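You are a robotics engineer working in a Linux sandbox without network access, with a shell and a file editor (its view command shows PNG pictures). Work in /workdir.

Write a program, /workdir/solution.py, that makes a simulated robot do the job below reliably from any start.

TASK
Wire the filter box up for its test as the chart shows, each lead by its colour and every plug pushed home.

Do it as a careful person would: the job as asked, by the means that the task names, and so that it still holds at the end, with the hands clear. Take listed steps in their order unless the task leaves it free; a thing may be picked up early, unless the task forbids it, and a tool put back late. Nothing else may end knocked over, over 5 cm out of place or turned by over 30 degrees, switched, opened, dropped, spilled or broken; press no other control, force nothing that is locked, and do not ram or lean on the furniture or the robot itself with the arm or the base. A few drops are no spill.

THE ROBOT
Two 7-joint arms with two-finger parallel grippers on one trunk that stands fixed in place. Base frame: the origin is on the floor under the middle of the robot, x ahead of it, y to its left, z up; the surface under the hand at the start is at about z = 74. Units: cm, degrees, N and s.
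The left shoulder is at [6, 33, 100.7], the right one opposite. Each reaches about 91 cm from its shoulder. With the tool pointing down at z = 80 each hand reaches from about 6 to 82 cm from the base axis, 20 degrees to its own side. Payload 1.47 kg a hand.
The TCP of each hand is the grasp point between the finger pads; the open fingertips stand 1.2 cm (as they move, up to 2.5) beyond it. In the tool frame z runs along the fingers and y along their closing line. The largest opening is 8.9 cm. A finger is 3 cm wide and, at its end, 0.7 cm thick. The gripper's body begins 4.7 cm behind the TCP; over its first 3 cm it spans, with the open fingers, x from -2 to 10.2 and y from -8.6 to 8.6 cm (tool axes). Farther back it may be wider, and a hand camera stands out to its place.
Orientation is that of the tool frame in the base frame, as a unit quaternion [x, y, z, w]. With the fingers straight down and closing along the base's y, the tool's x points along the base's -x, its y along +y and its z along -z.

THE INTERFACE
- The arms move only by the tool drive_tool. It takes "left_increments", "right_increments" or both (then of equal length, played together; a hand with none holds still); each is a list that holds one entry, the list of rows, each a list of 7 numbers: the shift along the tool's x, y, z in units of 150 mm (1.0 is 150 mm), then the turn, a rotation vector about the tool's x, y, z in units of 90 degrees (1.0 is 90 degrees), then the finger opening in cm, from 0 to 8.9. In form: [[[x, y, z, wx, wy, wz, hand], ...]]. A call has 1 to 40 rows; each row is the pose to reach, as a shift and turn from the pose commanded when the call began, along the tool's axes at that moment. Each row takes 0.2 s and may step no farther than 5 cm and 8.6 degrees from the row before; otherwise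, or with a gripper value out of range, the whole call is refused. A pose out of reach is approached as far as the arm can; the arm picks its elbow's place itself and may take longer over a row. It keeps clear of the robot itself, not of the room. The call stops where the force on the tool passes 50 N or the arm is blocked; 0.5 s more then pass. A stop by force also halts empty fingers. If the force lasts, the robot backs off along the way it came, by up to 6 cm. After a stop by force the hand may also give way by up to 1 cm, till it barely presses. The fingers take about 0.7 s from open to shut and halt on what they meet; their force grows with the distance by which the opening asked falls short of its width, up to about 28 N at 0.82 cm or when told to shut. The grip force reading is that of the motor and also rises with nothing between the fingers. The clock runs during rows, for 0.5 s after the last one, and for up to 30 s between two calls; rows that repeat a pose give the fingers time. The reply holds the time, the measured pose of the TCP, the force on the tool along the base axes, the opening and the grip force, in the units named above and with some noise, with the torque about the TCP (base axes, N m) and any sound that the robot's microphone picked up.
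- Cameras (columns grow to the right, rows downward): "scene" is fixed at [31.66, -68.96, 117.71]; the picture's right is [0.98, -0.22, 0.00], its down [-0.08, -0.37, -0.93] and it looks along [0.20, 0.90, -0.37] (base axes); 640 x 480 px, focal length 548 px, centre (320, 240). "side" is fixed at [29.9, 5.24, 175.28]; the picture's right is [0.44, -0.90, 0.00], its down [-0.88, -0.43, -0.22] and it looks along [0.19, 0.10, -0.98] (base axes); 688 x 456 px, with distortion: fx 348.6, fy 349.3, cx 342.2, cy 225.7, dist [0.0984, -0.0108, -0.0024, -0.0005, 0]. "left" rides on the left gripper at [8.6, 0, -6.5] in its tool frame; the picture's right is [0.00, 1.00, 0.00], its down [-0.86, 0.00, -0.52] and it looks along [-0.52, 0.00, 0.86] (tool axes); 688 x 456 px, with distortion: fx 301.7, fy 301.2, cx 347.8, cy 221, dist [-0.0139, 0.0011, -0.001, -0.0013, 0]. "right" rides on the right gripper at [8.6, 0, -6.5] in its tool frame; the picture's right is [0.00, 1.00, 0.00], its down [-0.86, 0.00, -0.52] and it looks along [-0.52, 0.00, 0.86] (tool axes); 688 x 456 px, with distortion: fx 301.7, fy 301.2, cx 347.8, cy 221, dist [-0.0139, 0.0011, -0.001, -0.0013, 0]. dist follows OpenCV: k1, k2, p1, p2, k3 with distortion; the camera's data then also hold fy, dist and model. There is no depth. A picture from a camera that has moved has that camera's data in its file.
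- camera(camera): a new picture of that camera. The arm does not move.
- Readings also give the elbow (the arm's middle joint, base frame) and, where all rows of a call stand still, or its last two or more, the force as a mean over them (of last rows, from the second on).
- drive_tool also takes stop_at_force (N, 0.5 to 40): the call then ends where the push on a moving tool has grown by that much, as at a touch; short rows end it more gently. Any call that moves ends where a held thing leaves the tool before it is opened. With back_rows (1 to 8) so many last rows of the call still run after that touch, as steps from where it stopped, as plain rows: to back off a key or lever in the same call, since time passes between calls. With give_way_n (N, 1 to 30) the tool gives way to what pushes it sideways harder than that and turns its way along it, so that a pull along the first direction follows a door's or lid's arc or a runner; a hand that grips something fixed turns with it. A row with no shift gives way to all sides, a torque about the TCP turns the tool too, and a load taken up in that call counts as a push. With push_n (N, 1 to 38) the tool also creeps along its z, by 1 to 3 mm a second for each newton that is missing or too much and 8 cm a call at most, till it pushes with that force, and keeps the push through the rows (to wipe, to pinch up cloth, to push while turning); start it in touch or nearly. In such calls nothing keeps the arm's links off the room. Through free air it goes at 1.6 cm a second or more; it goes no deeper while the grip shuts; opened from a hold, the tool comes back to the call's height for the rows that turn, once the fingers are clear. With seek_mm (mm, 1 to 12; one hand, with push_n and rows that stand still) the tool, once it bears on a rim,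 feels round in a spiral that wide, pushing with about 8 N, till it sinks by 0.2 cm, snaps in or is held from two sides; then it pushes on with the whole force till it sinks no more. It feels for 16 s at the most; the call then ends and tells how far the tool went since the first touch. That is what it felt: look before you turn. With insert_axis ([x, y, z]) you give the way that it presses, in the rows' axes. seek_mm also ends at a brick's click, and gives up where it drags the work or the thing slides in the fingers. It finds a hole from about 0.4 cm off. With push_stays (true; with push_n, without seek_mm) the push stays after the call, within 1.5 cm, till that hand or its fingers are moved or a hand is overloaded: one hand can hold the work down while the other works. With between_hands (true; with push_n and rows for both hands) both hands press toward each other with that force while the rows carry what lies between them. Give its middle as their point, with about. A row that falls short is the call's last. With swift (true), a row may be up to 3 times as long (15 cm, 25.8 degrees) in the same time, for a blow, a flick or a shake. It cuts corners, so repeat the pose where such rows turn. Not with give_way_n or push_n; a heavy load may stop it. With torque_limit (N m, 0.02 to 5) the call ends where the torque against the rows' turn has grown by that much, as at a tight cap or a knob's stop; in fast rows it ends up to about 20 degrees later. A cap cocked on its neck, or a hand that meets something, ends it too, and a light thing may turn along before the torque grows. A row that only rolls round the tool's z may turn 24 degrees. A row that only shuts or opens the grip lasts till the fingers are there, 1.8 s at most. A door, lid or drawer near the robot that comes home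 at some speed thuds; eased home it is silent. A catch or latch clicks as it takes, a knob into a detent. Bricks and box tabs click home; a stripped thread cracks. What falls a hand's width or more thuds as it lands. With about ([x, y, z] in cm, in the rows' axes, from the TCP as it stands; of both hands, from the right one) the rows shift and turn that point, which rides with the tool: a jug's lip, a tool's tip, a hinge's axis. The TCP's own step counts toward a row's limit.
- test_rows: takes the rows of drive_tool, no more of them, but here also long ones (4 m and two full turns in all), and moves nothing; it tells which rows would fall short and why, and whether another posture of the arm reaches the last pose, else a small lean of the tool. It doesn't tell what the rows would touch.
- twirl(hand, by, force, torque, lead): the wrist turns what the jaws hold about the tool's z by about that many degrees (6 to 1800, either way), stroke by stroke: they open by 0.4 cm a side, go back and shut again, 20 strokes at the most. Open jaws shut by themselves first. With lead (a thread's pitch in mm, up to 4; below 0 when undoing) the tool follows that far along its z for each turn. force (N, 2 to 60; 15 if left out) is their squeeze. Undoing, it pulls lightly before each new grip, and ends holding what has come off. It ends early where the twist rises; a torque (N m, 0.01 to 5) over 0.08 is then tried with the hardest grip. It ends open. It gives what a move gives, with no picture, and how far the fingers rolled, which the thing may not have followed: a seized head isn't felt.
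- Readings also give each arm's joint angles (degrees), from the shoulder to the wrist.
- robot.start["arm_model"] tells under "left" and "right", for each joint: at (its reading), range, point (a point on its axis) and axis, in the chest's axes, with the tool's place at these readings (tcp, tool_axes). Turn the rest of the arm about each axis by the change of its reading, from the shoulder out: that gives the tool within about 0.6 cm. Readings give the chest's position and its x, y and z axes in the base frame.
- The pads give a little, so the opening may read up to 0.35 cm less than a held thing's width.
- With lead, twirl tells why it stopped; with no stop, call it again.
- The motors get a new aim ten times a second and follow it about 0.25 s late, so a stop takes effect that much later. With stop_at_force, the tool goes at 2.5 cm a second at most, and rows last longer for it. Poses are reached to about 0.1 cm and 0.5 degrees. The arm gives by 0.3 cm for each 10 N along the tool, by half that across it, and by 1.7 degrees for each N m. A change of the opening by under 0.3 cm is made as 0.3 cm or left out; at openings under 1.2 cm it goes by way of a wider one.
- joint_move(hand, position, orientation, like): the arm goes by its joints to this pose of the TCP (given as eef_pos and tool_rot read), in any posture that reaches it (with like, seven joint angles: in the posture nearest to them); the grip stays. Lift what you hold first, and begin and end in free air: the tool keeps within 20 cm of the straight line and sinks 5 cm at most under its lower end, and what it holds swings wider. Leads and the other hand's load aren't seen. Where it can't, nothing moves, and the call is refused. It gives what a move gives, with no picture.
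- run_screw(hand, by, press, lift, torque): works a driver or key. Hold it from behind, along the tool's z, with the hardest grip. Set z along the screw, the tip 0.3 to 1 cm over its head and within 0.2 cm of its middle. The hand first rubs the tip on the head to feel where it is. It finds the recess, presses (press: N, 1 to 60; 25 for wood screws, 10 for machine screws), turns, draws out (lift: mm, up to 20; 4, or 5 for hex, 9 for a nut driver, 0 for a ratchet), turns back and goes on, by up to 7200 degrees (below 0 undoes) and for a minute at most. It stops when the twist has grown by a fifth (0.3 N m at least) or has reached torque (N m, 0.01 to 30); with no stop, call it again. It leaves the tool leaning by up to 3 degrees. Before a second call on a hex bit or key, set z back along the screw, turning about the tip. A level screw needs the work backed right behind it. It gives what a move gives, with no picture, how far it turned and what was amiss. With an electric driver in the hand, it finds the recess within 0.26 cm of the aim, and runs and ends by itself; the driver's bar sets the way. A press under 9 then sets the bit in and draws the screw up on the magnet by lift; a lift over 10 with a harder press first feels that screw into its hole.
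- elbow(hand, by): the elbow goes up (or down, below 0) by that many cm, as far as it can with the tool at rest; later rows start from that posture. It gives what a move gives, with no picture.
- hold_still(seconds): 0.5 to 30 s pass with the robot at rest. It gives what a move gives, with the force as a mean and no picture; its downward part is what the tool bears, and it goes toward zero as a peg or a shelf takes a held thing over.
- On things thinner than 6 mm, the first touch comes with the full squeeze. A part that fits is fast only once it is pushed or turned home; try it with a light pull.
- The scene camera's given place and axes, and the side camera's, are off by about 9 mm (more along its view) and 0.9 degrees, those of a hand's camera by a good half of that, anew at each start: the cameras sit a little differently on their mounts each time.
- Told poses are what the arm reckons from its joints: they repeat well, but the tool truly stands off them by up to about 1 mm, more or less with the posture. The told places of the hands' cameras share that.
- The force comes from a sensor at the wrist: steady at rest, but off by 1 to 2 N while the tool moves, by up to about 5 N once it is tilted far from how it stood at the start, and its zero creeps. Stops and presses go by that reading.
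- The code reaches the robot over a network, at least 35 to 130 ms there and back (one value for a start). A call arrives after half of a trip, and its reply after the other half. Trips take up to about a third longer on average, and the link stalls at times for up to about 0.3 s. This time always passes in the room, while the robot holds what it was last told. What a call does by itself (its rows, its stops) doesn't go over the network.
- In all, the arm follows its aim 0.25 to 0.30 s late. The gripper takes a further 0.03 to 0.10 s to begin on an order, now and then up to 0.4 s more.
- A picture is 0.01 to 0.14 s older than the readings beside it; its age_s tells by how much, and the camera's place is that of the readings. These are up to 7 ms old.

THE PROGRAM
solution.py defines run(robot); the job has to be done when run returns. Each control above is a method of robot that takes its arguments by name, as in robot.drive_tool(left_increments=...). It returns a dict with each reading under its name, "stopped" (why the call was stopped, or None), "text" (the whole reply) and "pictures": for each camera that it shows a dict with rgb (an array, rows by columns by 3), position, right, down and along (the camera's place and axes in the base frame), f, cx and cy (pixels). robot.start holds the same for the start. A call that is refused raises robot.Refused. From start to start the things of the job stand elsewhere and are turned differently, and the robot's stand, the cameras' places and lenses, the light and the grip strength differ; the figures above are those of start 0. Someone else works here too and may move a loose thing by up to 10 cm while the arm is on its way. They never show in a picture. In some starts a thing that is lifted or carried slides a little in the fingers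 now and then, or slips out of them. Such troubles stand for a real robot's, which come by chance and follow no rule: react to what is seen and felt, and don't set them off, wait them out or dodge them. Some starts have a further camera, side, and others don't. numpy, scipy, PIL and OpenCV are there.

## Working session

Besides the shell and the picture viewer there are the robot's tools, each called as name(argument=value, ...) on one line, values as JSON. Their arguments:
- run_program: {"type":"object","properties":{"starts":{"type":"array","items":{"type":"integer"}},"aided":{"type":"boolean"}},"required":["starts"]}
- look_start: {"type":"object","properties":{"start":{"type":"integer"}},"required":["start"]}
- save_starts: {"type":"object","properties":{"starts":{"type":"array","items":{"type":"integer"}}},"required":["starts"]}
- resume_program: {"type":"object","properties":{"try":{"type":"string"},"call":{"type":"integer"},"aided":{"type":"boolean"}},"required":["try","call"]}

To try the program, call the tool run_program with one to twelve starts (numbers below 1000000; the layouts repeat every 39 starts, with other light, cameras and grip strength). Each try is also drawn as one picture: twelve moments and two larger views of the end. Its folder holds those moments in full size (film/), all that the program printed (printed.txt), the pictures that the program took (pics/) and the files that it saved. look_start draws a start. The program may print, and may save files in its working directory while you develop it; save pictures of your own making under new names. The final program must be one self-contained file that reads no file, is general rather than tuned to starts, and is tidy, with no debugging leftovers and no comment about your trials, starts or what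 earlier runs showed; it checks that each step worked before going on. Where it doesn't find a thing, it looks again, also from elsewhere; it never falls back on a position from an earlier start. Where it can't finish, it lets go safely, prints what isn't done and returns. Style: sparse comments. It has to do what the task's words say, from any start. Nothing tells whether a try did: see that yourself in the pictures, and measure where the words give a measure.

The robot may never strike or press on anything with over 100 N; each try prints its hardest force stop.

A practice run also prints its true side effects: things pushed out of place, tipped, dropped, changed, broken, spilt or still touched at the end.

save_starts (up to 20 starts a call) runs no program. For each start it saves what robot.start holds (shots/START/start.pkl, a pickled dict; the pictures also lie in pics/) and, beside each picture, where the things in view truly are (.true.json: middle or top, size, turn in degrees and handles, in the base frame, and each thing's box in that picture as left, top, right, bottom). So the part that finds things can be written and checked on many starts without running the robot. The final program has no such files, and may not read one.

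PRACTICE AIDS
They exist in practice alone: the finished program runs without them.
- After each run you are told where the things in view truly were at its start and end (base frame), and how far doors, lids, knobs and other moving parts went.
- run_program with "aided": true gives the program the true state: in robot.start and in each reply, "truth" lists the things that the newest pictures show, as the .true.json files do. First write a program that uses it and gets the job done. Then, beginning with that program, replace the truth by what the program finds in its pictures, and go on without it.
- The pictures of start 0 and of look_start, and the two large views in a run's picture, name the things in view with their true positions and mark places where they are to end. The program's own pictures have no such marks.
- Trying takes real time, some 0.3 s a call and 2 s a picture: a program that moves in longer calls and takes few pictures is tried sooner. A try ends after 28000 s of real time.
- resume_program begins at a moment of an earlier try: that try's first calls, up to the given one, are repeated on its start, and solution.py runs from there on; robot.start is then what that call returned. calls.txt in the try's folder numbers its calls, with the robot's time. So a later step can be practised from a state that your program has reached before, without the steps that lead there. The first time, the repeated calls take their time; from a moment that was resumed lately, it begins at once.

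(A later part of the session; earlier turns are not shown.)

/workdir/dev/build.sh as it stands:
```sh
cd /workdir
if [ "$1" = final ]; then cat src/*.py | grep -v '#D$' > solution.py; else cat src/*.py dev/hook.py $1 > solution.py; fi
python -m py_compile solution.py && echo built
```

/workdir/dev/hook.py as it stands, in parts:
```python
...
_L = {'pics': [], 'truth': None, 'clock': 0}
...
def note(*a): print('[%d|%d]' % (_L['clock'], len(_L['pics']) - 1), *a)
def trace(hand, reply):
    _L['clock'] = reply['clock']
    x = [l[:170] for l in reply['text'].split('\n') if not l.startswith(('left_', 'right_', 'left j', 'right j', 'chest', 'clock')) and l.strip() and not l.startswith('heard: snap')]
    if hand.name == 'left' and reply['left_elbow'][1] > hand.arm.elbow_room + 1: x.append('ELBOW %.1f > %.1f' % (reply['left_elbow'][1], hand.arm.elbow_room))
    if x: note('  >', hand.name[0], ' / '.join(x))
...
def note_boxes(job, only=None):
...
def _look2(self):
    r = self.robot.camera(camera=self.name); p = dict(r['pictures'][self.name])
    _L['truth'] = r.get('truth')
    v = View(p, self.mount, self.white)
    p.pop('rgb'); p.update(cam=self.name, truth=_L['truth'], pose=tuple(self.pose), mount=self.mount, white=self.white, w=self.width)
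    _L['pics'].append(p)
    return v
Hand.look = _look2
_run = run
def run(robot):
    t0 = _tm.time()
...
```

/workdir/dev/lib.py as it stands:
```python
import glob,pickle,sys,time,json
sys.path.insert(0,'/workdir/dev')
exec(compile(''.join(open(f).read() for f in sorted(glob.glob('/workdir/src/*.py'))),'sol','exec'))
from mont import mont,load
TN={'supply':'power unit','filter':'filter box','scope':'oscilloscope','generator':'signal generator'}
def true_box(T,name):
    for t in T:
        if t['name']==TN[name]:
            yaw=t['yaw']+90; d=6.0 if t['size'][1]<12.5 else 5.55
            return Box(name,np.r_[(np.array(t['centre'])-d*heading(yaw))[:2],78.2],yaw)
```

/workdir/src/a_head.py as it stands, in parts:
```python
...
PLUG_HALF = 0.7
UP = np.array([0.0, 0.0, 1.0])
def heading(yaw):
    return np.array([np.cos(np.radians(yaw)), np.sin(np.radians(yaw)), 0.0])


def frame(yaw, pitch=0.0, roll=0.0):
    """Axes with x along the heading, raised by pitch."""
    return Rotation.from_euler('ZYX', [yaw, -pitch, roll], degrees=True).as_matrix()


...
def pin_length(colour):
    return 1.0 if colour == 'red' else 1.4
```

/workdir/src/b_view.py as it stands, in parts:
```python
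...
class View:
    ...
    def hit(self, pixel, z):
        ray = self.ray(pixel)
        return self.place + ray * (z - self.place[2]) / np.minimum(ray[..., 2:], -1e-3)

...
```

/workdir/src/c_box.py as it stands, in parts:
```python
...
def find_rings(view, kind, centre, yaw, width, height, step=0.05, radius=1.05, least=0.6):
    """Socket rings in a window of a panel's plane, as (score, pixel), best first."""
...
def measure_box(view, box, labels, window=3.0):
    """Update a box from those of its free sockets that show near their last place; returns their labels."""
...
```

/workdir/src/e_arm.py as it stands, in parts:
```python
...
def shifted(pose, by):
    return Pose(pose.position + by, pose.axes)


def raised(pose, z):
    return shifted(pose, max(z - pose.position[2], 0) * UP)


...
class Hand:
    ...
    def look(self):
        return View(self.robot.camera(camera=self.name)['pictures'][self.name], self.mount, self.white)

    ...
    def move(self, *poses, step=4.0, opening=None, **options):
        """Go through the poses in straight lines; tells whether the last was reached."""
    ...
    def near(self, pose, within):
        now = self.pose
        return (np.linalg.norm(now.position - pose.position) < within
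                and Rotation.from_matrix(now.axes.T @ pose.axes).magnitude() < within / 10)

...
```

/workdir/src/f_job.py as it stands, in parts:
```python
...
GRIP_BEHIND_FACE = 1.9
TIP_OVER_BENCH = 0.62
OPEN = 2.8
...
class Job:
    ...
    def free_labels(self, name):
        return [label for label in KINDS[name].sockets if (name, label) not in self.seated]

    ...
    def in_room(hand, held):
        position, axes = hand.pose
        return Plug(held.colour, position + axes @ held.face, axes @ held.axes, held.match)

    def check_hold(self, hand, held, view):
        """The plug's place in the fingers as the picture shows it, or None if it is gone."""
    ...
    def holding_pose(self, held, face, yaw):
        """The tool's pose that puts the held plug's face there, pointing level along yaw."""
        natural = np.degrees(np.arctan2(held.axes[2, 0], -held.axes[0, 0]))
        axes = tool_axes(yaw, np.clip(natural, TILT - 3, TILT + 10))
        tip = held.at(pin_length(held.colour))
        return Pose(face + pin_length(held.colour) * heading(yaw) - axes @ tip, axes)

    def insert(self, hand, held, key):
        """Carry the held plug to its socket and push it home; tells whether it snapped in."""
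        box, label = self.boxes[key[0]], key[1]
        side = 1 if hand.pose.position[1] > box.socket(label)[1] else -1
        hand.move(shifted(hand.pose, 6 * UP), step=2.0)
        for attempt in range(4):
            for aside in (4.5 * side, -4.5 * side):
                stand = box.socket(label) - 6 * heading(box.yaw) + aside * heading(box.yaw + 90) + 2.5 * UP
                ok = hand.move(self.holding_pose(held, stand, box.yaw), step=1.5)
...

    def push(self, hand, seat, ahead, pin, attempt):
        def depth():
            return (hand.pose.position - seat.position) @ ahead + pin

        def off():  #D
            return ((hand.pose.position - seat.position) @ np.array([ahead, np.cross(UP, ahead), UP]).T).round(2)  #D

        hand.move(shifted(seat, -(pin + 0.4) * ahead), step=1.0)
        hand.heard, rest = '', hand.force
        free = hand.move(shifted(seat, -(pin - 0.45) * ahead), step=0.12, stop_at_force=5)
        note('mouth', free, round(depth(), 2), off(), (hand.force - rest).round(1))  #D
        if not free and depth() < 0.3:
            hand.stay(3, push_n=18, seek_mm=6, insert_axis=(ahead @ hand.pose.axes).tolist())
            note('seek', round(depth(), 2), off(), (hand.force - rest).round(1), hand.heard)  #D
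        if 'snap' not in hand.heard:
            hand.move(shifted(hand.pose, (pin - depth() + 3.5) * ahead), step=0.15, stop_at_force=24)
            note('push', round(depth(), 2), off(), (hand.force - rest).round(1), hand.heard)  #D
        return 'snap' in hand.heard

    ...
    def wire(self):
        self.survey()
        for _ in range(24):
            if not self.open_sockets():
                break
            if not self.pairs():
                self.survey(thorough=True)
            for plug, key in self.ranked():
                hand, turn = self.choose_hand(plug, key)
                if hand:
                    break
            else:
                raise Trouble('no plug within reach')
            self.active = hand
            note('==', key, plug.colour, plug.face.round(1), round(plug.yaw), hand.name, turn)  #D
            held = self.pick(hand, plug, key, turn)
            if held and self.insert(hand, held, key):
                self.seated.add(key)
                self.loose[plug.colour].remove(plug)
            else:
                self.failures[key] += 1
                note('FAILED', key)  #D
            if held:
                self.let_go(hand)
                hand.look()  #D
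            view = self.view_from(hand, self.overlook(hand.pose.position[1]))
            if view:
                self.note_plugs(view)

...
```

View /workdir/runs/012_start0/film.png

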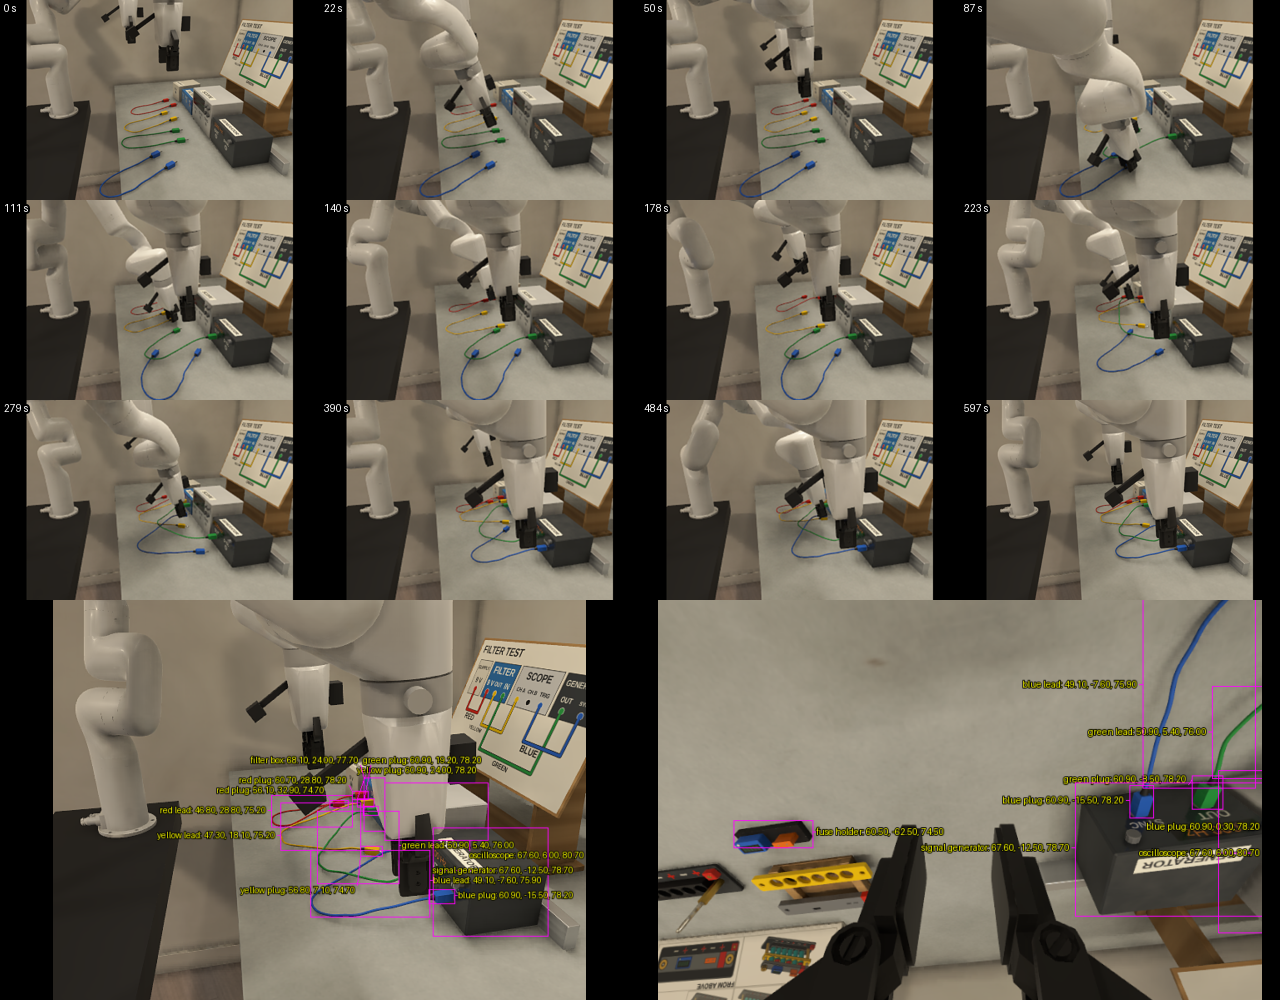

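```bash
cd /workdir && python - <<'EOF'
s = open('src/f_job.py').read()
a = s.index('    def insert(self, hand, held, key):')
b = s.index('    def push(self, hand, seat')
s = s[:a] + '''    def carry(self, hand, pose, over=2.5):
        """Take the held plug to a pose, over the seated ones; gives up where its lead pulls or something is met."""
        level = max(pose.position[2], hand.pose.position[2]) if over is None else pose.position[2] + over
        done = hand.move(raised(hand.pose, level), raised(pose, level), pose, step=1.5, stop_at_force=8)
        note('carry', done, hand.force, hand.width)  #D
        return done

    def sight_socket(self, view, key):
        """Correct a box's place by its socket's hole, seen between the fingers."""
        box, socket = self.boxes[key[0]], self.socket(key)
        holes = find_rings(view, box.kind, socket, box.yaw, 1.3, 1.2, step=0.04, radius=0.48, least=0.75)
        if not holes:
            note('no hole')  #D
            return False
        ahead, aside, _ = (view.hit(holes[0][1], socket[2]) - socket) @ frame(box.yaw)
        note('hole %.2f %.2f score %.2f' % (ahead, aside, holes[0][0]))  #D
        box.front += aside * heading(box.yaw + 90) + (ahead - np.clip(ahead, -0.15, 0.15)) * heading(box.yaw)
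        return True

    def insert(self, hand, held, key):
        """Carry the held plug to its socket and push it home; tells whether it snapped in."""
        box, label = self.boxes[key[0]], key[1]

        def before(gap, up=0.0):
            return self.holding_pose(held, box.socket(label) - gap * heading(box.yaw) + up * UP, box.yaw)

        for attempt in range(4):
            if not hand.near(before(STAND_OFF), 0.6) and not self.carry(hand, before(STAND_OFF)):
                break
            view = hand.look()
            held = self.check_hold(hand, held, view)
            if held is None:
                return False
            if self.sight_socket(view, key):
                if self.push(hand, before(0), heading(box.yaw), pin_length(held.colour), attempt):
                    box.front += (self.in_room(hand, held).face - box.socket(label)) * [1, 1, 0]
                    return True
                hand.move(shifted(hand.pose, -3.0 * heading(box.yaw)), step=0.5)
                hand.move(before(STAND_OFF))
            elif self.carry(hand, before(STAND_OFF, 9), 0):
                seen = measure_box(hand.look(), box, self.free_labels(box.name), 6.0)
                note('high look', seen)  #D
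                note_boxes(self, box.name)  #D
        if hand.width > PLUG_HALF:
            self.put_down(hand, held, box.socket(label) - 9 * heading(box.yaw), box.yaw)
        return False

    def put_down(self, hand, held, face, yaw):
        pose = self.holding_pose(held, np.r_[face[:2], self.bench + PLUG_HALF], yaw)
        self.carry(hand, shifted(pose, 3 * UP), None)
        hand.move(shifted(hand.pose, (pose.position - hand.pose.position)[2] * UP), step=0.45, stop_at_force=5)
        note('put down', (hand.pose.position - pose.position).round(2))  #D

''' + s[b:]
s = s.replace("if not free and depth() < 0.3:", "if attempt or not free and depth() < 0.3:")
s = s.replace("TIP_OVER_BENCH = 0.62", "TIP_OVER_BENCH = 0.85\nSTAND_OFF = 5.0")
s = s.replace("        hand.move(shifted(seat, -(pin + 0.4) * ahead), step=1.0)\n", "        hand.move(shifted(seat, -(pin + 0.6) * ahead), step=0.5, stop_at_force=8)\n")
s = s.replace("for _ in range(24):", "for _ in range(14):")
open('src/f_job.py','w').write(s)

h = open('dev/hook.py').read()
h = h.replace("    _L['truth'] = r.get('truth')\n", """    _L['truth'] = r.get('truth')
    for t in _L['truth'] or []:
        if 'plug' not in t['name'] and 'lead' not in t['name'] and 'centre' in t:
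            o = _L.setdefault('was', {}).get(t['name'])
            if o and (np.linalg.norm(np.subtract(o['centre'], t['centre'])) > 0.35 or abs(o.get('yaw', 0) - t.get('yaw', 0)) > 1.5):
                note('TRUTH moved', t['name'], np.subtract(t['centre'], o['centre']).round(1), o.get('yaw'), t.get('yaw'))
            _L['was'][t['name']] = t
""")
h = h.replace("not l.startswith('heard: snap')]", "not l.startswith(('heard: snap', 'stopped in row')) or 'stopped' in l and 'as much as was asked' not in l]")
open('dev/hook.py','w').write(h)
EOF
bash dev/build.sh
```

```text
built
```

run_program(starts=[0,1,2,3], aided=true)

```text
start 0: the program ran to its end; ended at 328 s after 194 calls; force stops 0; side effects: none; picture: runs/013_start0/film.png
truly, at the start (base frame, cm): red lead middle [44.4, 28.3, 74.3]; red plug middle [54.9, 35.5, 74.7], turned -72.0 degrees; red plug middle [57.1, 28.6, 74.7], turned -72.0 degrees; yellow lead middle [40.6, 13.1, 74.3]; yellow plug middle [51.0, 20.8, 74.7], turned -70.0 degrees; yellow plug middle [53.5, 14.1, 74.7], turned -70.0 degrees; green lead middle [39.4, 0.6, 74.3]; green plug middle [51.7, 4.2, 74.7], turned -90.0 degrees; green plug middle [51.7, -3.0, 74.7], turned -90.0 degrees; blue lead middle [32.0, -18.0, 74.2]; blue plug middle [41.3, -9.1, 74.7], turned -63.0 degrees; blue plug middle [44.7, -15.5, 74.7], turned -63.0 degrees; signal generator middle [67.5, -12.5, 78.7], turned -90.0 degrees; oscilloscope middle [67.6, 6.0, 80.7], turned -90.0 degrees; power unit middle [66.3, 37.5, 78.2], turned -82.0 degrees; filter box middle [68.0, 24.0, 77.7], turned -90.0 degrees
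truly, at the end (base frame, cm): red lead middle [48.6, 31.4, 76.2]; red plug middle [60.2, 36.4, 78.3], turned -81.0 degrees; red plug middle [60.7, 28.8, 78.2], turned -90.0 degrees; yellow lead middle [48.9, 17.6, 76.0]; yellow plug middle [60.9, 24.0, 78.2], turned -90.0 degrees; yellow plug middle [60.8, 11.5, 78.2], turned -90.0 degrees; green lead middle [50.8, 5.4, 76.1]; green plug middle [60.9, 19.2, 78.2], turned -90.0 degrees; green plug middle [60.9, -8.4, 78.2], turned -90.0 degrees; blue lead middle [49.0, -7.4, 76.1]; blue plug middle [60.9, 0.3, 78.2], turned -90.0 degrees; blue plug middle [60.8, -15.5, 78.2], turned -90.0 degrees; filter box middle [68.1, 24.0, 77.7], turned -90.0 degrees; signal generator middle [67.6, -12.5, 78.7], turned -90.0 degrees; oscilloscope middle [67.6, 6.0, 80.7], turned -90.0 degrees; power unit middle [67.6, 37.5, 78.2], turned -81.0 degrees
'filter', 'IN'), 0.0, 0.08), (('generator', 'SYNC'), 0.03, 0.66), (('scope', 'TRIG'), 0.82, 1.08)]
[226|44] hands [(0.1, 'left', -0.0), (6.1, 'right', -0.0)]
[226|44] == ('filter', 'IN') green [53.1  4.7 74.6] 20 left -0.0
[228|44] travel left [51.  4. 85.] as is 1.5 best 0.1 [  38.41    6.93   -0.92  112.7   -15.68   53.24 -113.82]
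[232|45] hover [53.12  4.74 74.6 ] y19 p0.0 m0.92 err [ 0.04  0.15 -0.1 ] 0 tilt 90
[236|45] down [0.05 0.03 0.04] [ 0.6 -0.5  0.3]
[238|46] shut w1.40 [53.1   4.79 74.64] y19 p-2.5 m0.88 err [ 0.01  0.08 -0.06] 0 tilt 89
[248|46] carry True [ 0.8 -0.5  0.3] 1.4
[248|47] held [57.15 19.34 77.98] y0 p-1.0 m0.84 err [ 0.05  0.14 -0.12] 0 tilt 91
[248|47] hole 0.02 0.01 score 0.96
[252|47] mouth True 0.25 [-1.15 -0.01 -0.06] [-2.5  0.9 -0.7]
[256|47] push 1.43 [ 0.03 -0.04 -0.02] [-4.4  1.2  1.4] heard: snap
[262|49] loose b(42,-6,55) b(54,-13,33)
[262|49] rank [(('scope', 'TRIG'), 0.0, 0.1), (('generator', 'SYNC'), 0.01, 0.63)]
[262|49] hands [(0.9, 'left', -0.0), (2.3, 'right', -0.0)]
[262|49] == ('scope', 'TRIG') blue [42.4 -5.8 74.6] 55 left -0.0
[267|50] hover [42.41 -5.77 74.6 ] y53 p0.0 m0.92 err [ 0.19  0.01 -0.1 ] 0 tilt 90
[271|50] down [ 0.01  0.08 -0.17] [ 0.9 -0.4  0.5]
[272|51] shut w1.40 [42.35 -5.73 74.58] y53 p-0.7 m0.87 err [ 0.19  0.08 -0.12] 0 tilt 90
[283|51] carry True [ 0.5 -0.6  0.2] 1.4
[283|52] held [57.06  0.55 77.97] y0 p-0.0 m0.87 err [ 0.16  0.05 -0.13] 0 tilt 91
[283|52] hole 0.01 -0.01 score 0.95
[287|52] mouth True 0.33 [-1.07  0.03 -0.04] [-1.5  0.3 -1.1]
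[291|52] push 1.64 [ 0.24 -0.06 -0.04] [-3.3  1.2  0.6] heard: snap
[296|54] loose b(55,-15,-27)
[296|54] rank [(('generator', 'SYNC'), 0.02, 0.57)]
[296|54] hands [(3.3, 'left', 0.0), (0.4, 'right', 0.0)]
[296|54] == ('generator', 'SYNC') blue [ 54.9 -14.8  74.6] -27 right 0.0
[299|54] travel right [ 53. -14.  85.] as is 1.0 best 0.1 [  50.24    1.25  -23.49  119.92  -14.97   50.93 -117.47]
[302|55] hover [ 54.87 -14.74  74.6 ] y-25 p0.0 m0.91 err [-0.04  0.08 -0.1 ] 0 tilt 90
[306|55] down [-0.07 -0.01 -0.04] [-0.1  0.   0.5]
[307|56] shut w1.40 [ 54.87 -14.73  74.52] y-25 p-0.9 m0.87 err [ 0.05  0.1  -0.18] 0 tilt 90
[313|56] carry True [-0.5 -0.1  0.4] 1.4
[313|57] held [ 57.2  -15.3   78.18] y0 p2.5 m0.83 err [-0.    0.1  -0.12] 0 tilt 94
[313|57] hole -0.18 -0.03 score 0.93
[317|57] mouth True 0.28 [-1.12 -0.01 -0.06] [-3.3 -1.  -1.7]
[321|57] push 1.37 [-0.03 -0.   -0.04] [-3.6  0.1 -0.1] heard: snap
[326|59] loose 
END clock 328 real 419

start 1: the program ran to its end; ended at 313 s after 186 calls; force stops 0; side effects: none; picture: runs/013_start1/film.png
truly, at the start (base frame, cm): red lead middle [44.2, 27.0, 74.3]; red plug middle [56.5, 30.2, 74.7], turned -92.0 degrees; red plug middle [56.2, 23.0, 74.7], turned -92.0 degrees; yellow lead middle [43.5, 17.0, 74.3]; yellow plug middle [56.1, 19.5, 74.7], turned -95.0 degrees; yellow plug middle [55.5, 12.3, 74.7], turned -95.0 degrees; green lead middle [36.0, -3.0, 74.3]; green plug middle [45.7, 5.6, 74.7], turned -64.0 degrees; green plug middle [48.7, -0.9, 74.7], turned -67.0 degrees; blue lead middle [37.2, -12.4, 74.4]; blue plug middle [49.8, -15.5, 74.7], turned -120.0 degrees; blue plug middle [46.1, -21.7, 74.7], turned -120.0 degrees; filter box middle [68.0, 19.0, 77.7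], turned -90.0 degrees; power unit middle [68.0, 31.5, 78.2], turned -90.0 degrees; oscilloscope middle [67.5, 1.0, 80.7], turned -90.0 degrees
truly, at the end (base frame, cm): red lead middle [48.7, 27.3, 76.2]; red plug middle [60.5, 31.5, 78.3], turned -90.0 degrees; red plug middle [60.7, 23.8, 78.2], turned -90.0 degrees; yellow lead middle [48.9, 13.0, 76.0]; yellow plug middle [60.9, 19.0, 78.2], turned -90.0 degrees; yellow plug middle [60.9, 6.6, 78.2], turned -90.0 degrees; green lead middle [50.7, 0.3, 76.5]; green plug middle [60.9, 14.2, 78.2], turned -90.0 degrees; green plug middle [60.9, -13.5, 78.2], turned -90.0 degrees; blue lead middle [49.1, -12.5, 76.0]; blue plug middle [60.8, -4.6, 78.2], turned -90.0 degrees; blue plug middle [60.9, -20.5, 78.2], turned -90.0 degrees; signal generator middle [67.6, -17.5, 78.7], turned -90.0 degrees; filter box middle [68.1, 19.0, 77.7], turned -90.0 degrees; oscilloscope middle [67.6, 1.0, 80.7], turned -90.0 degrees; power unit middle [68.0, 31.5, 78.2], turned -90.0 degrees
0.1, 'left', 0.0)]
[221|41] == ('filter', '9V') red [57.7 23.  74.7] 0 left 0.0
[221|41] travel left [55. 23. 85.] as is 1.3 best 0.1 [  84.19   -9.17  -69.74  125.84  -17.42   43.83 -155.68]
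[225|42] hover [57.65 22.91 74.74] y-1 p0.0 m0.93 err [ 0.06 -0.04  0.04] 0 tilt 90
[229|42] down [-0.    0.11 -0.05] [-0.4  0.4 -0.1]
[231|43] shut w1.40 [57.65 22.97 74.68] y-1 p-1.1 m0.86 err [ 0.06 -0.08 -0.02] 0 tilt 90
[236|43] carry True [ 0.1  0.4 -0.1] 1.4
[236|44] held [57.06 23.64 78.27] y0 p-0.0 m0.85 err [ 0.06 -0.03 -0.03] 0 tilt 91
[236|44] hole -0.02 0.03 score 0.88
[240|44] mouth True 0.25 [-0.75 -0.03 -0.05] [-4.2 -1.6 -0.6]
[244|44] push 1.08 [ 0.08 -0.04 -0.01] [-3.  -1.6  0.7] heard: snap
[249|46] loose r(58,30,0) g(47,7,58)
[249|46] rank [(('supply', '9V'), 0.0, 0.59), (('filter', 'IN'), 0.57, 0.63)]
[249|46] hands [(0.7, 'left', 0.0)]
[249|46] == ('supply', '9V') red [57.9 30.2 74.7] 0 left 0.0
[249|46] travel left [55. 30. 85.] as is 101.5 best 0.7 [  80.23  -16.58  -73.17  126.97  -24.69   45.11 -159.05]
[253|47] hover [57.93 30.1  74.74] y-1 p0.0 m0.93 err [ 0.03 -0.05  0.04] 0 tilt 90
[257|47] down [ 0.01 -0.06  0.03] [-0.5  0.5 -0.1]
[259|48] shut w1.40 [57.93 29.97 74.77] y-1 p-0.2 m0.84 err [ 0.03 -0.08  0.07] 0 tilt 91
[264|48] carry True [-0.4  0.4  0.1] 1.4
[264|49] held [56.94 31.53 78.26] y0 p-0.2 m0.84 err [ 0.04 -0.07  0.06] 0 tilt 91
[264|49] hole 0.11 -0.04 score 0.88
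[268|49] mouth False 0.11 [-0.89 -0.01 -0.01] [-0.1 -0.6  0.6]
[273|49]   > l the left tool went since the first touch: [0.86, 0.0, 0.23] / stopped in row 3 (left hand): it sank and bears again, or is held from two sides; the commanded pose is now the measured one
[273|49] seek 1.18 [0.18 0.   0.2 ] [-0.4 -0.4 -0.3] heard: snap
[278|51] loose g(47,7,59)
[278|51] rank [(('filter', 'IN'), 0.57, 0.66)]
[278|51] hands [(0.1, 'left', -0.0), (111.3, 'right', -0.0)]
[278|51] == ('filter', 'IN') green [46.6  6.7 74.7] 59 left -0.0
[282|52] hover [46.58  6.67 74.74] y57 p0.0 m0.92 err [-0.02 -0.05  0.04] 0 tilt 90
[286|52] down [-0.04 -0.01 -0.13] [-0.5  0.8 -0.1]
[287|53] shut w1.40 [46.61  6.65 74.71] y57 p-1.2 m0.90 err [-0.02 -0.08  0.01] 0 tilt 90
[297|53] carry True [-0.3  0.6  0.1] 1.4
[297|54] held [57.15 14.08 78.16] y0 p0.2 m0.88 err [-0.05 -0.02 -0.04] 0 tilt 91
[297|54] hole -0.11 0.04 score 0.96
[302|54] mouth True 0.31 [-1.09  0.01 -0.1 ] [-2.9 -0.2 -0.3]
[305|54] push 1.42 [ 0.02  0.   -0.04] [-3.2  0.9  0.7] heard: snap
[311|56] loose 
END clock 313 real 412

start 2: the program ran to its end; ended at 330 s after 203 calls; force stops 0; side effects: none; picture: runs/013_start2/film.png
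truly, at the start (base frame, cm): red lead middle [34.4, 35.1, 74.3]; red plug middle [43.1, 44.3, 74.7], turned -60.0 degrees; red plug middle [46.6, 38.0, 74.7], turned -60.0 degrees; yellow lead middle [26.6, 23.7, 74.3]; yellow plug middle [39.0, 25.2, 74.7], turned -95.0 degrees; yellow plug middle [38.8, 20.5, 74.7], turned -96.0 degrees; green lead middle [31.7, -2.5, 74.4]; green plug middle [42.6, 4.5, 74.7], turned -73.0 degrees; green plug middle [44.6, -2.3, 74.7], turned -75.0 degrees; blue lead middle [33.4, -10.0, 74.4]; blue plug middle [45.8, -9.0, 74.7], turned -100.0 degrees; blue plug middle [45.4, -15.4, 74.7], turned -101.0 degrees; oscilloscope middle [57.6, 6.0, 80.7], turned -90.0 degrees; signal generator middle [57.5, -12.5, 78.7], turned -90.0 degrees; power unit middle [58.0, 36.5, 78.2], turned -90.0 degrees; filter box middle [58.0, 24.0, 77.7], turned -90.0 degrees
truly, at the end (base frame, cm): red lead middle [38.7, 32.2, 76.1]; red plug middle [50.6, 36.5, 78.2], turned -90.0 degrees; red plug middle [50.7, 28.8, 78.2], turned -90.0 degrees; yellow lead middle [38.9, 17.6, 76.0]; yellow plug middle [50.9, 24.0, 78.2], turned -90.0 degrees; yellow plug middle [50.9, 11.6, 78.2], turned -90.0 degrees; green lead middle [38.2, 8.6, 75.4]; green plug middle [50.9, 19.2, 78.2], turned -90.0 degrees; green plug middle [47.9, -3.8, 74.7], turned -104.0 degrees; blue lead middle [38.4, -7.8, 75.3]; blue plug middle [48.2, -6.6, 74.8], turned -129.0 degrees; blue plug middle [50.8, -15.6, 78.2], turned -90.0 degrees; power unit middle [58.0, 36.5, 78.2], turned -90.0 degrees; oscilloscope middle [57.6, 6.0, 80.7], turned -90.0 degrees; signal generator middle [57.6, -12.5, 78.7], turned -90.0 degrees; filter box middle [58.1, 24.0, 77.7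], turned -90.0 degrees
ands [(2.0, 'left', 15.0), (1.1, 'right', 15.0)]
[265|50] == ('scope', 'TRIG') blue [49.  -7.6 74.8] -41 right 15.0
[268|51] hover [48.99 -7.65 74.75] y-40 p0.0 m0.88 err [ 0.18  0.07 -0.05] 0 tilt 85
[272|51] down [-0.   -0.    0.82] [-0.4 -1.1  2.4]
[273|51] FAILED ('scope', 'TRIG')
[276|52] loose g(49,-4,-11) b(49,-8,-40)
[276|52] rank [(('generator', 'OUT'), 0.68, 1.35), (('scope', 'TRIG'), 0.16, 1.86)]
[276|52] hands [(1.3, 'left', 0.0), (0.0, 'right', 0.0)]
[276|52] == ('generator', 'OUT') green [49.  -3.9 74.8] -11 right 0.0
[278|53] hover [48.9  -4.07 74.75] y-13 p0.0 m0.92 err [ 0.05 -0.07  0.05] 0 tilt 90
[282|53] down [0.06 0.12 0.35] [-1.  -1.3  6.9]
[284|53] FAILED ('generator', 'OUT')
[286|54] loose g(49,-4,-13) b(49,-7,-39)
[286|54] rank [(('generator', 'OUT'), 0.71, 1.86), (('scope', 'TRIG'), 0.16, 1.86)]
[286|54] hands [(1.3, 'left', 0.0), (0.0, 'right', 0.0)]
[286|54] == ('generator', 'OUT') green [49.  -4.  74.8] -13 right 0.0
[288|55] hover [48.97 -4.16 74.75] y-14 p0.0 m0.92 err [ 0.12 -0.02  0.05] 0 tilt 90
[293|55] down [-0.04  0.07  0.35] [-0.4  0.   1.3]
[294|55] FAILED ('generator', 'OUT')
[296|56] loose g(49,-4,-12) b(49,-7,-38)
[296|56] rank [(('scope', 'TRIG'), 0.16, 1.85), (('generator', 'OUT'), 0.72, 2.38)]
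[296|56] hands [(2.0, 'left', 15.0), (1.1, 'right', 15.0)]
[296|56] == ('scope', 'TRIG') blue [49.2 -7.5 74.8] -39 right 15.0
[299|57] hover [49.2  -7.59 74.75] y-39 p0.0 m0.88 err [ 0.21  0.03 -0.05] 0 tilt 85
[303|57] down [0.03 0.03 0.84] [-0.8 -0.9  2.6]
[304|57] FAILED ('scope', 'TRIG')
[307|58] loose g(49,-4,-11) b(49,-7,-39)
[307|58] rank [(('scope', 'TRIG'), 0.16, 2.36), (('generator', 'OUT'), 0.72, 2.37)]
[307|58] hands [(2.0, 'left', 15.0), (1.1, 'right', 15.0)]
[307|58] == ('scope', 'TRIG') blue [49.2 -7.5 74.8] -40 right 15.0
[309|59] hover [49.21 -7.6  74.75] y-39 p0.0 m0.88 err [ 0.23  0.02 -0.05] 0 tilt 85
[314|59] down [0.04 0.09 0.84] [-0.7 -0.4  2. ]
[315|59] FAILED ('scope', 'TRIG')
[317|60] loose g(49,-4,-11) b(49,-7,-40)
[317|60] rank [(('generator', 'OUT'), 0.73, 2.37), (('scope', 'TRIG'), 0.17, 2.86)]
[317|60] hands [(1.3, 'left', 0.0), (0.0, 'right', 0.0)]
[317|60] == ('generator', 'OUT') green [49.  -4.  74.8] -12 right 0.0
[320|61] hover [49.08 -4.12 74.75] y-14 p0.0 m0.92 err [ 0.12 -0.    0.05] 0 tilt 90
[325|61] down [-0.03  0.07  0.35] [-0.5  0.   1.3]
[326|61] FAILED ('generator', 'OUT')
[328|62] loose g(49,-4,-12) b(49,-7,-38)
Not plugged in: generator OUT, scope TRIG
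END clock 330 real 381

start 3: the program ran to its end; ended at 310 s after 187 calls; force stops 0; side effects: none; picture: runs/013_start3/film.png
truly, at the start (base frame, cm): red lead middle [32.2, 21.9, 74.3]; red plug middle [44.4, 18.5, 74.7], turned -122.0 degrees; red plug middle [40.6, 12.4, 74.7], turned -122.0 degrees; yellow lead middle [33.7, -6.3, 74.3]; yellow plug middle [45.0, -0.3, 74.7], turned -77.0 degrees; yellow plug middle [46.6, -7.3, 74.7], turned -77.0 degrees; green lead middle [31.2, -16.5, 74.3]; green plug middle [44.1, -14.9, 74.7], turned -99.0 degrees; green plug middle [42.7, -22.0, 74.7], turned -101.0 degrees; blue lead middle [30.4, -30.0, 74.3]; blue plug middle [43.1, -27.5, 74.7], turned -95.0 degrees; blue plug middle [42.4, -34.7, 74.7], turned -95.0 degrees; filter box middle [58.0, 4.0, 77.7], turned -90.0 degrees; power unit middle [57.2, 18.5, 78.2], turned -79.0 degrees; oscilloscope middle [57.5, -14.0, 80.7], turned -90.0 degrees; signal generator middle [56.7, -33.5, 78.7], turned -91.0 degrees
truly, at the end (base frame, cm): red lead middle [38.4, 11.6, 76.3]; red plug middle [49.9, 17.1, 78.3], turned -80.0 degrees; red plug middle [50.6, 8.8, 78.2], turned -90.0 degrees; yellow lead middle [38.8, -2.4, 75.9]; yellow plug middle [50.9, 4.0, 78.2], turned -90.0 degrees; yellow plug middle [50.8, -8.5, 78.2], turned -90.0 degrees; green lead middle [40.7, -14.9, 76.1]; green plug middle [50.9, -0.8, 78.2], turned -90.0 degrees; green plug middle [50.1, -29.5, 78.2], turned -91.0 degrees; blue lead middle [38.9, -28.5, 76.1]; blue plug middle [50.7, -19.7, 78.2], turned -89.0 degrees; blue plug middle [50.1, -36.5, 78.2], turned -91.0 degrees; power unit middle [57.2, 18.5, 78.2], turned -79.0 degrees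; signal generator middle [56.9, -33.5, 78.7], turned -90.0 degrees; oscilloscope middle [57.5, -14.1, 80.7], turned -90.0 degrees; filter box middle [58.1, 4.0, 77.7], turned -90.0 degrees
44] held [47.18 -0.79 78.33] y0 p-0.2 m0.87 err [ 0.08  0.01 -0.07] 0 tilt 91
[211|44] hole -0.29 0.01 score 0.96
[216|44] mouth True 0.3 [-1.1   0.04 -0.09] [-2.8 -0.2 -0.6]
[220|44] push 1.61 [ 0.21  0.01 -0.16] [-2.9  0.7  0.3] heard: snap
[225|46] loose g(44,-23,-40) b(44,-27,0)
[225|46] rank [(('scope', 'TRIG'), 0.0, 0.83), (('generator', 'OUT'), 0.03, 1.04)]
[225|46] hands [(5.6, 'left', 0.0), (0.1, 'right', 0.0)]
[225|46] == ('scope', 'TRIG') blue [ 44.3 -27.4  74.7] -1 right 0.0
[225|46] travel right [ 42. -27.  85.] as is 100.0 best 0.1 [  72.74  -54.3   -51.51  147.4   -52.66   67.62 -128.33]
[229|47] hover [ 44.47 -27.37  74.74] y0 p0.0 m0.91 err [0.07 0.03 0.04] 0 tilt 90
[234|47] down [0.03 0.01 0.06] [-0.3 -0.3 -0.2]
[236|48] shut w1.41 [ 44.47 -27.47  74.64] y0 p-1.2 m0.90 err [ 0.07  0.03 -0.06] 0 tilt 90
[243|48] carry True [ 0.  -0.1 -0.3] 1.41
[243|49] held [ 47.17 -19.43  78.25] y0 p-0.2 m0.88 err [ 0.07  0.07 -0.05] 0 tilt 91
[243|49] hole -0.18 -0.04 score 0.96
[248|49] mouth True 0.3 [-1.1   0.03 -0.1 ] [-2.6  1.1 -1.7]
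[251|49] push 1.43 [ 0.03  0.05 -0.07] [-3.6  0.3  1.3] heard: snap
[256|51] loose g(44,-22,-37)
[256|51] rank [(('generator', 'OUT'), 0.74, 0.74)]
[256|51] hands [(107.8, 'left', 0.0), (0.0, 'right', 0.0)]
[256|51] == ('generator', 'OUT') green [ 43.9 -22.5  74.7] -37 right 0.0
[259|52] hover [ 43.9  -22.6   74.74] y-38 p0.0 m0.87 err [0.02 0.07 0.04] 0 tilt 90
[263|52] down [ 0.22 -0.02  0.1 ] [1.8 0.3 2.8]
[265|53] shut w1.41 [ 43.97 -22.49  75.15] y-38 p8.2 m0.79 err [-0.09 -0.01  0.15] 0 tilt 101
[270|53] carry False [ 2.4  3.4 -1.4] 1.41
[272|53] carry False [ 3.1  3.7 -1.7] 1.41
[275|53] put down [3.18 3.61 2.04]
[275|53] FAILED ('generator', 'OUT')
[281|55] loose g(46,-27,-44)
[281|55] rank [(('generator', 'OUT'), 0.03, 0.53)]
[281|55] hands [(108.5, 'left', 0.0), (0.1, 'right', 0.0)]
[281|55] == ('generator', 'OUT') green [ 45.8 -26.6  74.7] -45 right 0.0
[284|56] hover [ 45.72 -26.67  74.74] y-46 p0.0 m0.92 err [-0.   -0.01  0.04] 0 tilt 90
[288|56] down [ 0.05 -0.05 -0.03] [ 0.1 -0.1  0.1]
[289|57] shut w1.41 [ 45.72 -26.68  74.66] y-46 p-1.7 m0.57 err [-0.   -0.02 -0.04] 0 tilt 90
[295|57] carry True [-0.1  0.   0.2] 1.41
[295|58] held [ 46.48 -29.3   78.32] y-1 p1.0 m0.85 err [0.08 0.02 0.02] 0 tilt 92
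[295|58] hole -0.30 -0.05 score 0.95
[300|58] mouth True 0.33 [-1.07  0.02 -0.03] [-3.2  0.1  0.6]
[303|58] push 1.43 [ 0.03  0.02 -0.01] [-1.1 -0.6 -0.4] heard: snap
[308|60] loose 
END clock 310 real 422
```

```bash
cd /workdir; grep -h -E "TRUTH|FAILED|no hole|ELBOW|pop|refused|  >" runs/013_start*/printed.txt | cut -c1-150 | head -50; grep -E "==|loose" runs/013_start2/printed.txt | head -20 | cut -c1-200; cd dev; python runlog.py 013_start2 49 51 52 53
```

```text
[92|22]   > r stopped in row 12 (right hand): the held thing left the tool; the commanded pose is now the measured one
[92|22] FAILED ('generator', 'SYNC')
[192|37]   > l the left tool went since the first touch: [2.22, 0.16, 0.31] / stopped in row 3 (left hand): it sank and bears again, or is held from t
[194|37] TRUTH moved power unit [1.3 0.  0. ] -82.0 -81.0
[221|42]   > l the left tool went since the first touch: [1.07, -0.02, 0.21] / stopped in row 3 (left hand): it sank and bears again, or is held from 
[157|29]   > r the right tool went since the first touch: [1.42, 0.03, 0.29] / stopped in row 3 (right hand): it sank and bears again, or is held from
[273|49]   > l the left tool went since the first touch: [0.86, 0.0, 0.23] / stopped in row 3 (left hand): it sank and bears again, or is held from tw
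[78|18]   > r the right tool went since the first touch: [1.47, -0.06, 0.25] / stopped in row 3 (right hand): it sank and bears again, or is held from
[146|28]   > l the left tool went since the first touch: [1.22, -0.06, 0.13] / stopped in row 3 (left hand): it sank and bears again, or is held from 
[252|47] FAILED ('scope', 'TRIG')
[263|49] FAILED ('scope', 'TRIG')
[273|51] FAILED ('scope', 'TRIG')
[284|53] FAILED ('generator', 'OUT')
[294|55] FAILED ('generator', 'OUT')
[304|57] FAILED ('scope', 'TRIG')
[315|59] FAILED ('scope', 'TRIG')
[326|61] FAILED ('generator', 'OUT')
[155|34]   > l the left tool went since the first touch: [0.85, -0.04, 0.22] / stopped in row 3 (left hand): it sank and bears again, or is held from 
[186|39]   > l the left tool went since the first touch: [0.86, 0.1, 0.22] / stopped in row 3 (left hand): it sank and bears again, or is held from tw
[275|53] FAILED ('generator', 'OUT')
[52|14] loose y(40,20,-5) y(40,25,-5) g(46,-2,15) g(44,5,18) b(47,-9,-9) b(47,-16,-12)
[55|15] loose r(48,39,29) r(44,45,31) y(40,25,-5) y(40,20,-6) g(44,5,17) g(46,-2,15) b(47,-9,-9) b(47,-16,-12)
[55|15] == ('generator', 'SYNC') blue [ 46.6 -15.7  74.8] -13 right 0.0
[83|20] loose r(48,39,29) r(44,45,31) y(40,25,-5) y(40,20,-6) g(44,5,18) g(46,-2,17) b(47,-9,-15)
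[83|20] == ('scope', 'CH A') yellow [40.  20.3 74.8] -7 left 0.0
[116|25] loose r(48,39,31) y(41,27,37) g(46,-2,15) g(44,5,16) b(47,-9,-17)
[116|25] == ('filter', 'IN') green [43.7  4.9 74.8] 17 left -0.0
[151|30] loose r(44,45,31) r(48,39,32) y(41,26,35) g(48,-3,-2) b(48,-9,-39)
[151|30] == ('filter', 'OUT') yellow [41.3 26.5 74.8] 36 left -0.0
[180|35] loose r(48,39,31) r(44,45,31) g(48,-3,-2)
[180|35] == ('filter', '9V') red [47.8 38.7 74.8] 31 left -0.0
[211|40] loose r(44,45,31)
[211|40] == ('supply', '9V') red [44.3 45.1 74.8] 31 left -0.0
[240|45] loose 
[243|46] loose g(49,-4,-11) b(49,-8,-40)
[243|46] == ('scope', 'TRIG') blue [49.  -7.5 74.8] -40 right 15.0
[254|48] loose g(49,-4,-11) b(49,-8,-40)
[254|48] == ('scope', 'TRIG') blue [49.  -7.6 74.8] -41 right 15.0
[265|50] loose g(49,-4,-11) b(49,-8,-40)
[265|50] == ('scope', 'TRIG') blue [49.  -7.6 74.8] -41 right 15.0
```

View /workdir/tmp/m.png

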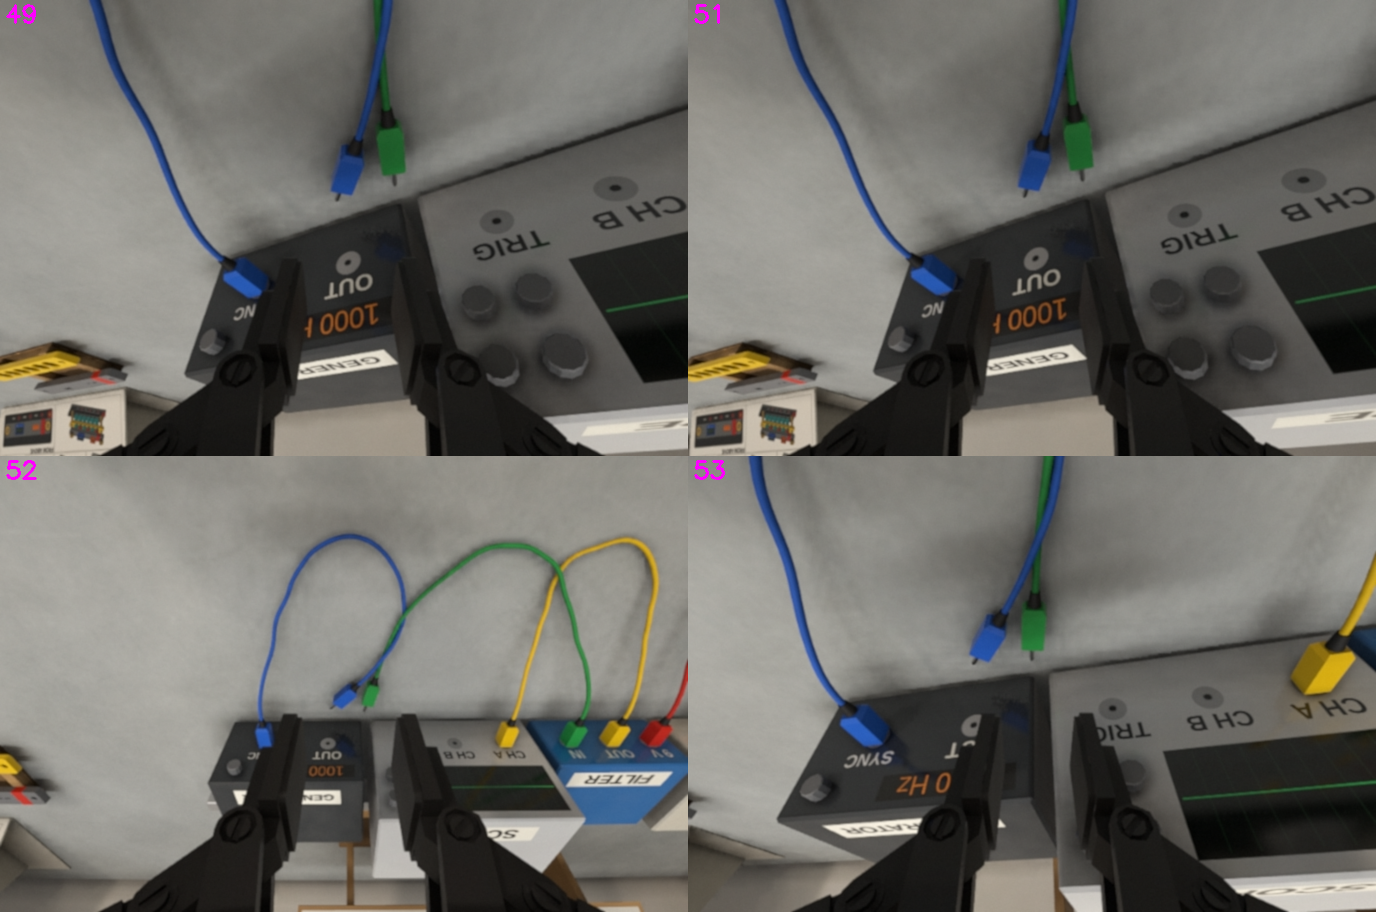

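```bash
cd /workdir && grep -E "^\[[0-9]+\|(2[0-4])\]" runs/013_start0/printed.txt | cut -c1-170; cd dev; python runlog.py 013_start3 51 52 53 54 55 57
```

```text
[76|20] loose r(56,36,18) r(59,29,16) y(52,21,21) y(55,15,21) g(53,5,19) b(43,-8,28) b(46,-15,27)
[76|20] rank [(('generator', 'SYNC'), 0.0, 0.03), (('scope', 'CH A'), 0.0, 0.08), (('filter', '9V'), 0.0, 0.13)]
[76|20] hands [(3.7, 'left', -0.0), (0.1, 'right', -0.0)]
[76|20] == ('generator', 'SYNC') blue [ 45.8 -14.8  74.6] 28 right -0.0
[76|20] travel right [ 44. -16.  85.] as is 101.4 best 0.1 [  91.79  -43.68  -59.42  140.19  -47.41   57.7  -147.98]
[80|21] hover [ 45.74 -14.78  74.6 ] y27 p0.0 m0.92 err [ 0.06  0.17 -0.1 ] 0 tilt 90
[84|21] down [0.1  0.11 0.05] [-0.5 -0.5  0.5]
[85|22] shut w1.40 [ 45.65 -14.61  74.51] y27 p-0.9 m0.88 err [ 0.06  0.12 -0.19] 0 tilt 90
[92|22]   > r stopped in row 12 (right hand): the held thing left the tool; the commanded pose is now the measured one
[92|22] carry False [-0.1  0.   0.6] 0.0
[92|22] FAILED ('generator', 'SYNC')
[97|24] loose r(56,36,18) r(59,29,16) y(55,15,21) y(52,21,21) g(53,5,20) b(42,-8,35) b(54,-14,30)
[97|24] rank [(('scope', 'CH A'), 0.0, 0.12), (('filter', '9V'), 0.0, 0.17), (('supply', '9V'), 0.0, 0.19)]
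[97|24] hands [(0.4, 'left', -0.0), (2.4, 'right', -0.0)]
[97|24] == ('scope', 'CH A') yellow [54.6 14.5 74.6] 22 left -0.0
[99|24] travel left [52. 14. 85.] as is 0.9 best 0.1 [  61.09   -0.21  -34.24  121.72  -15.02   49.44 -122.25]
```

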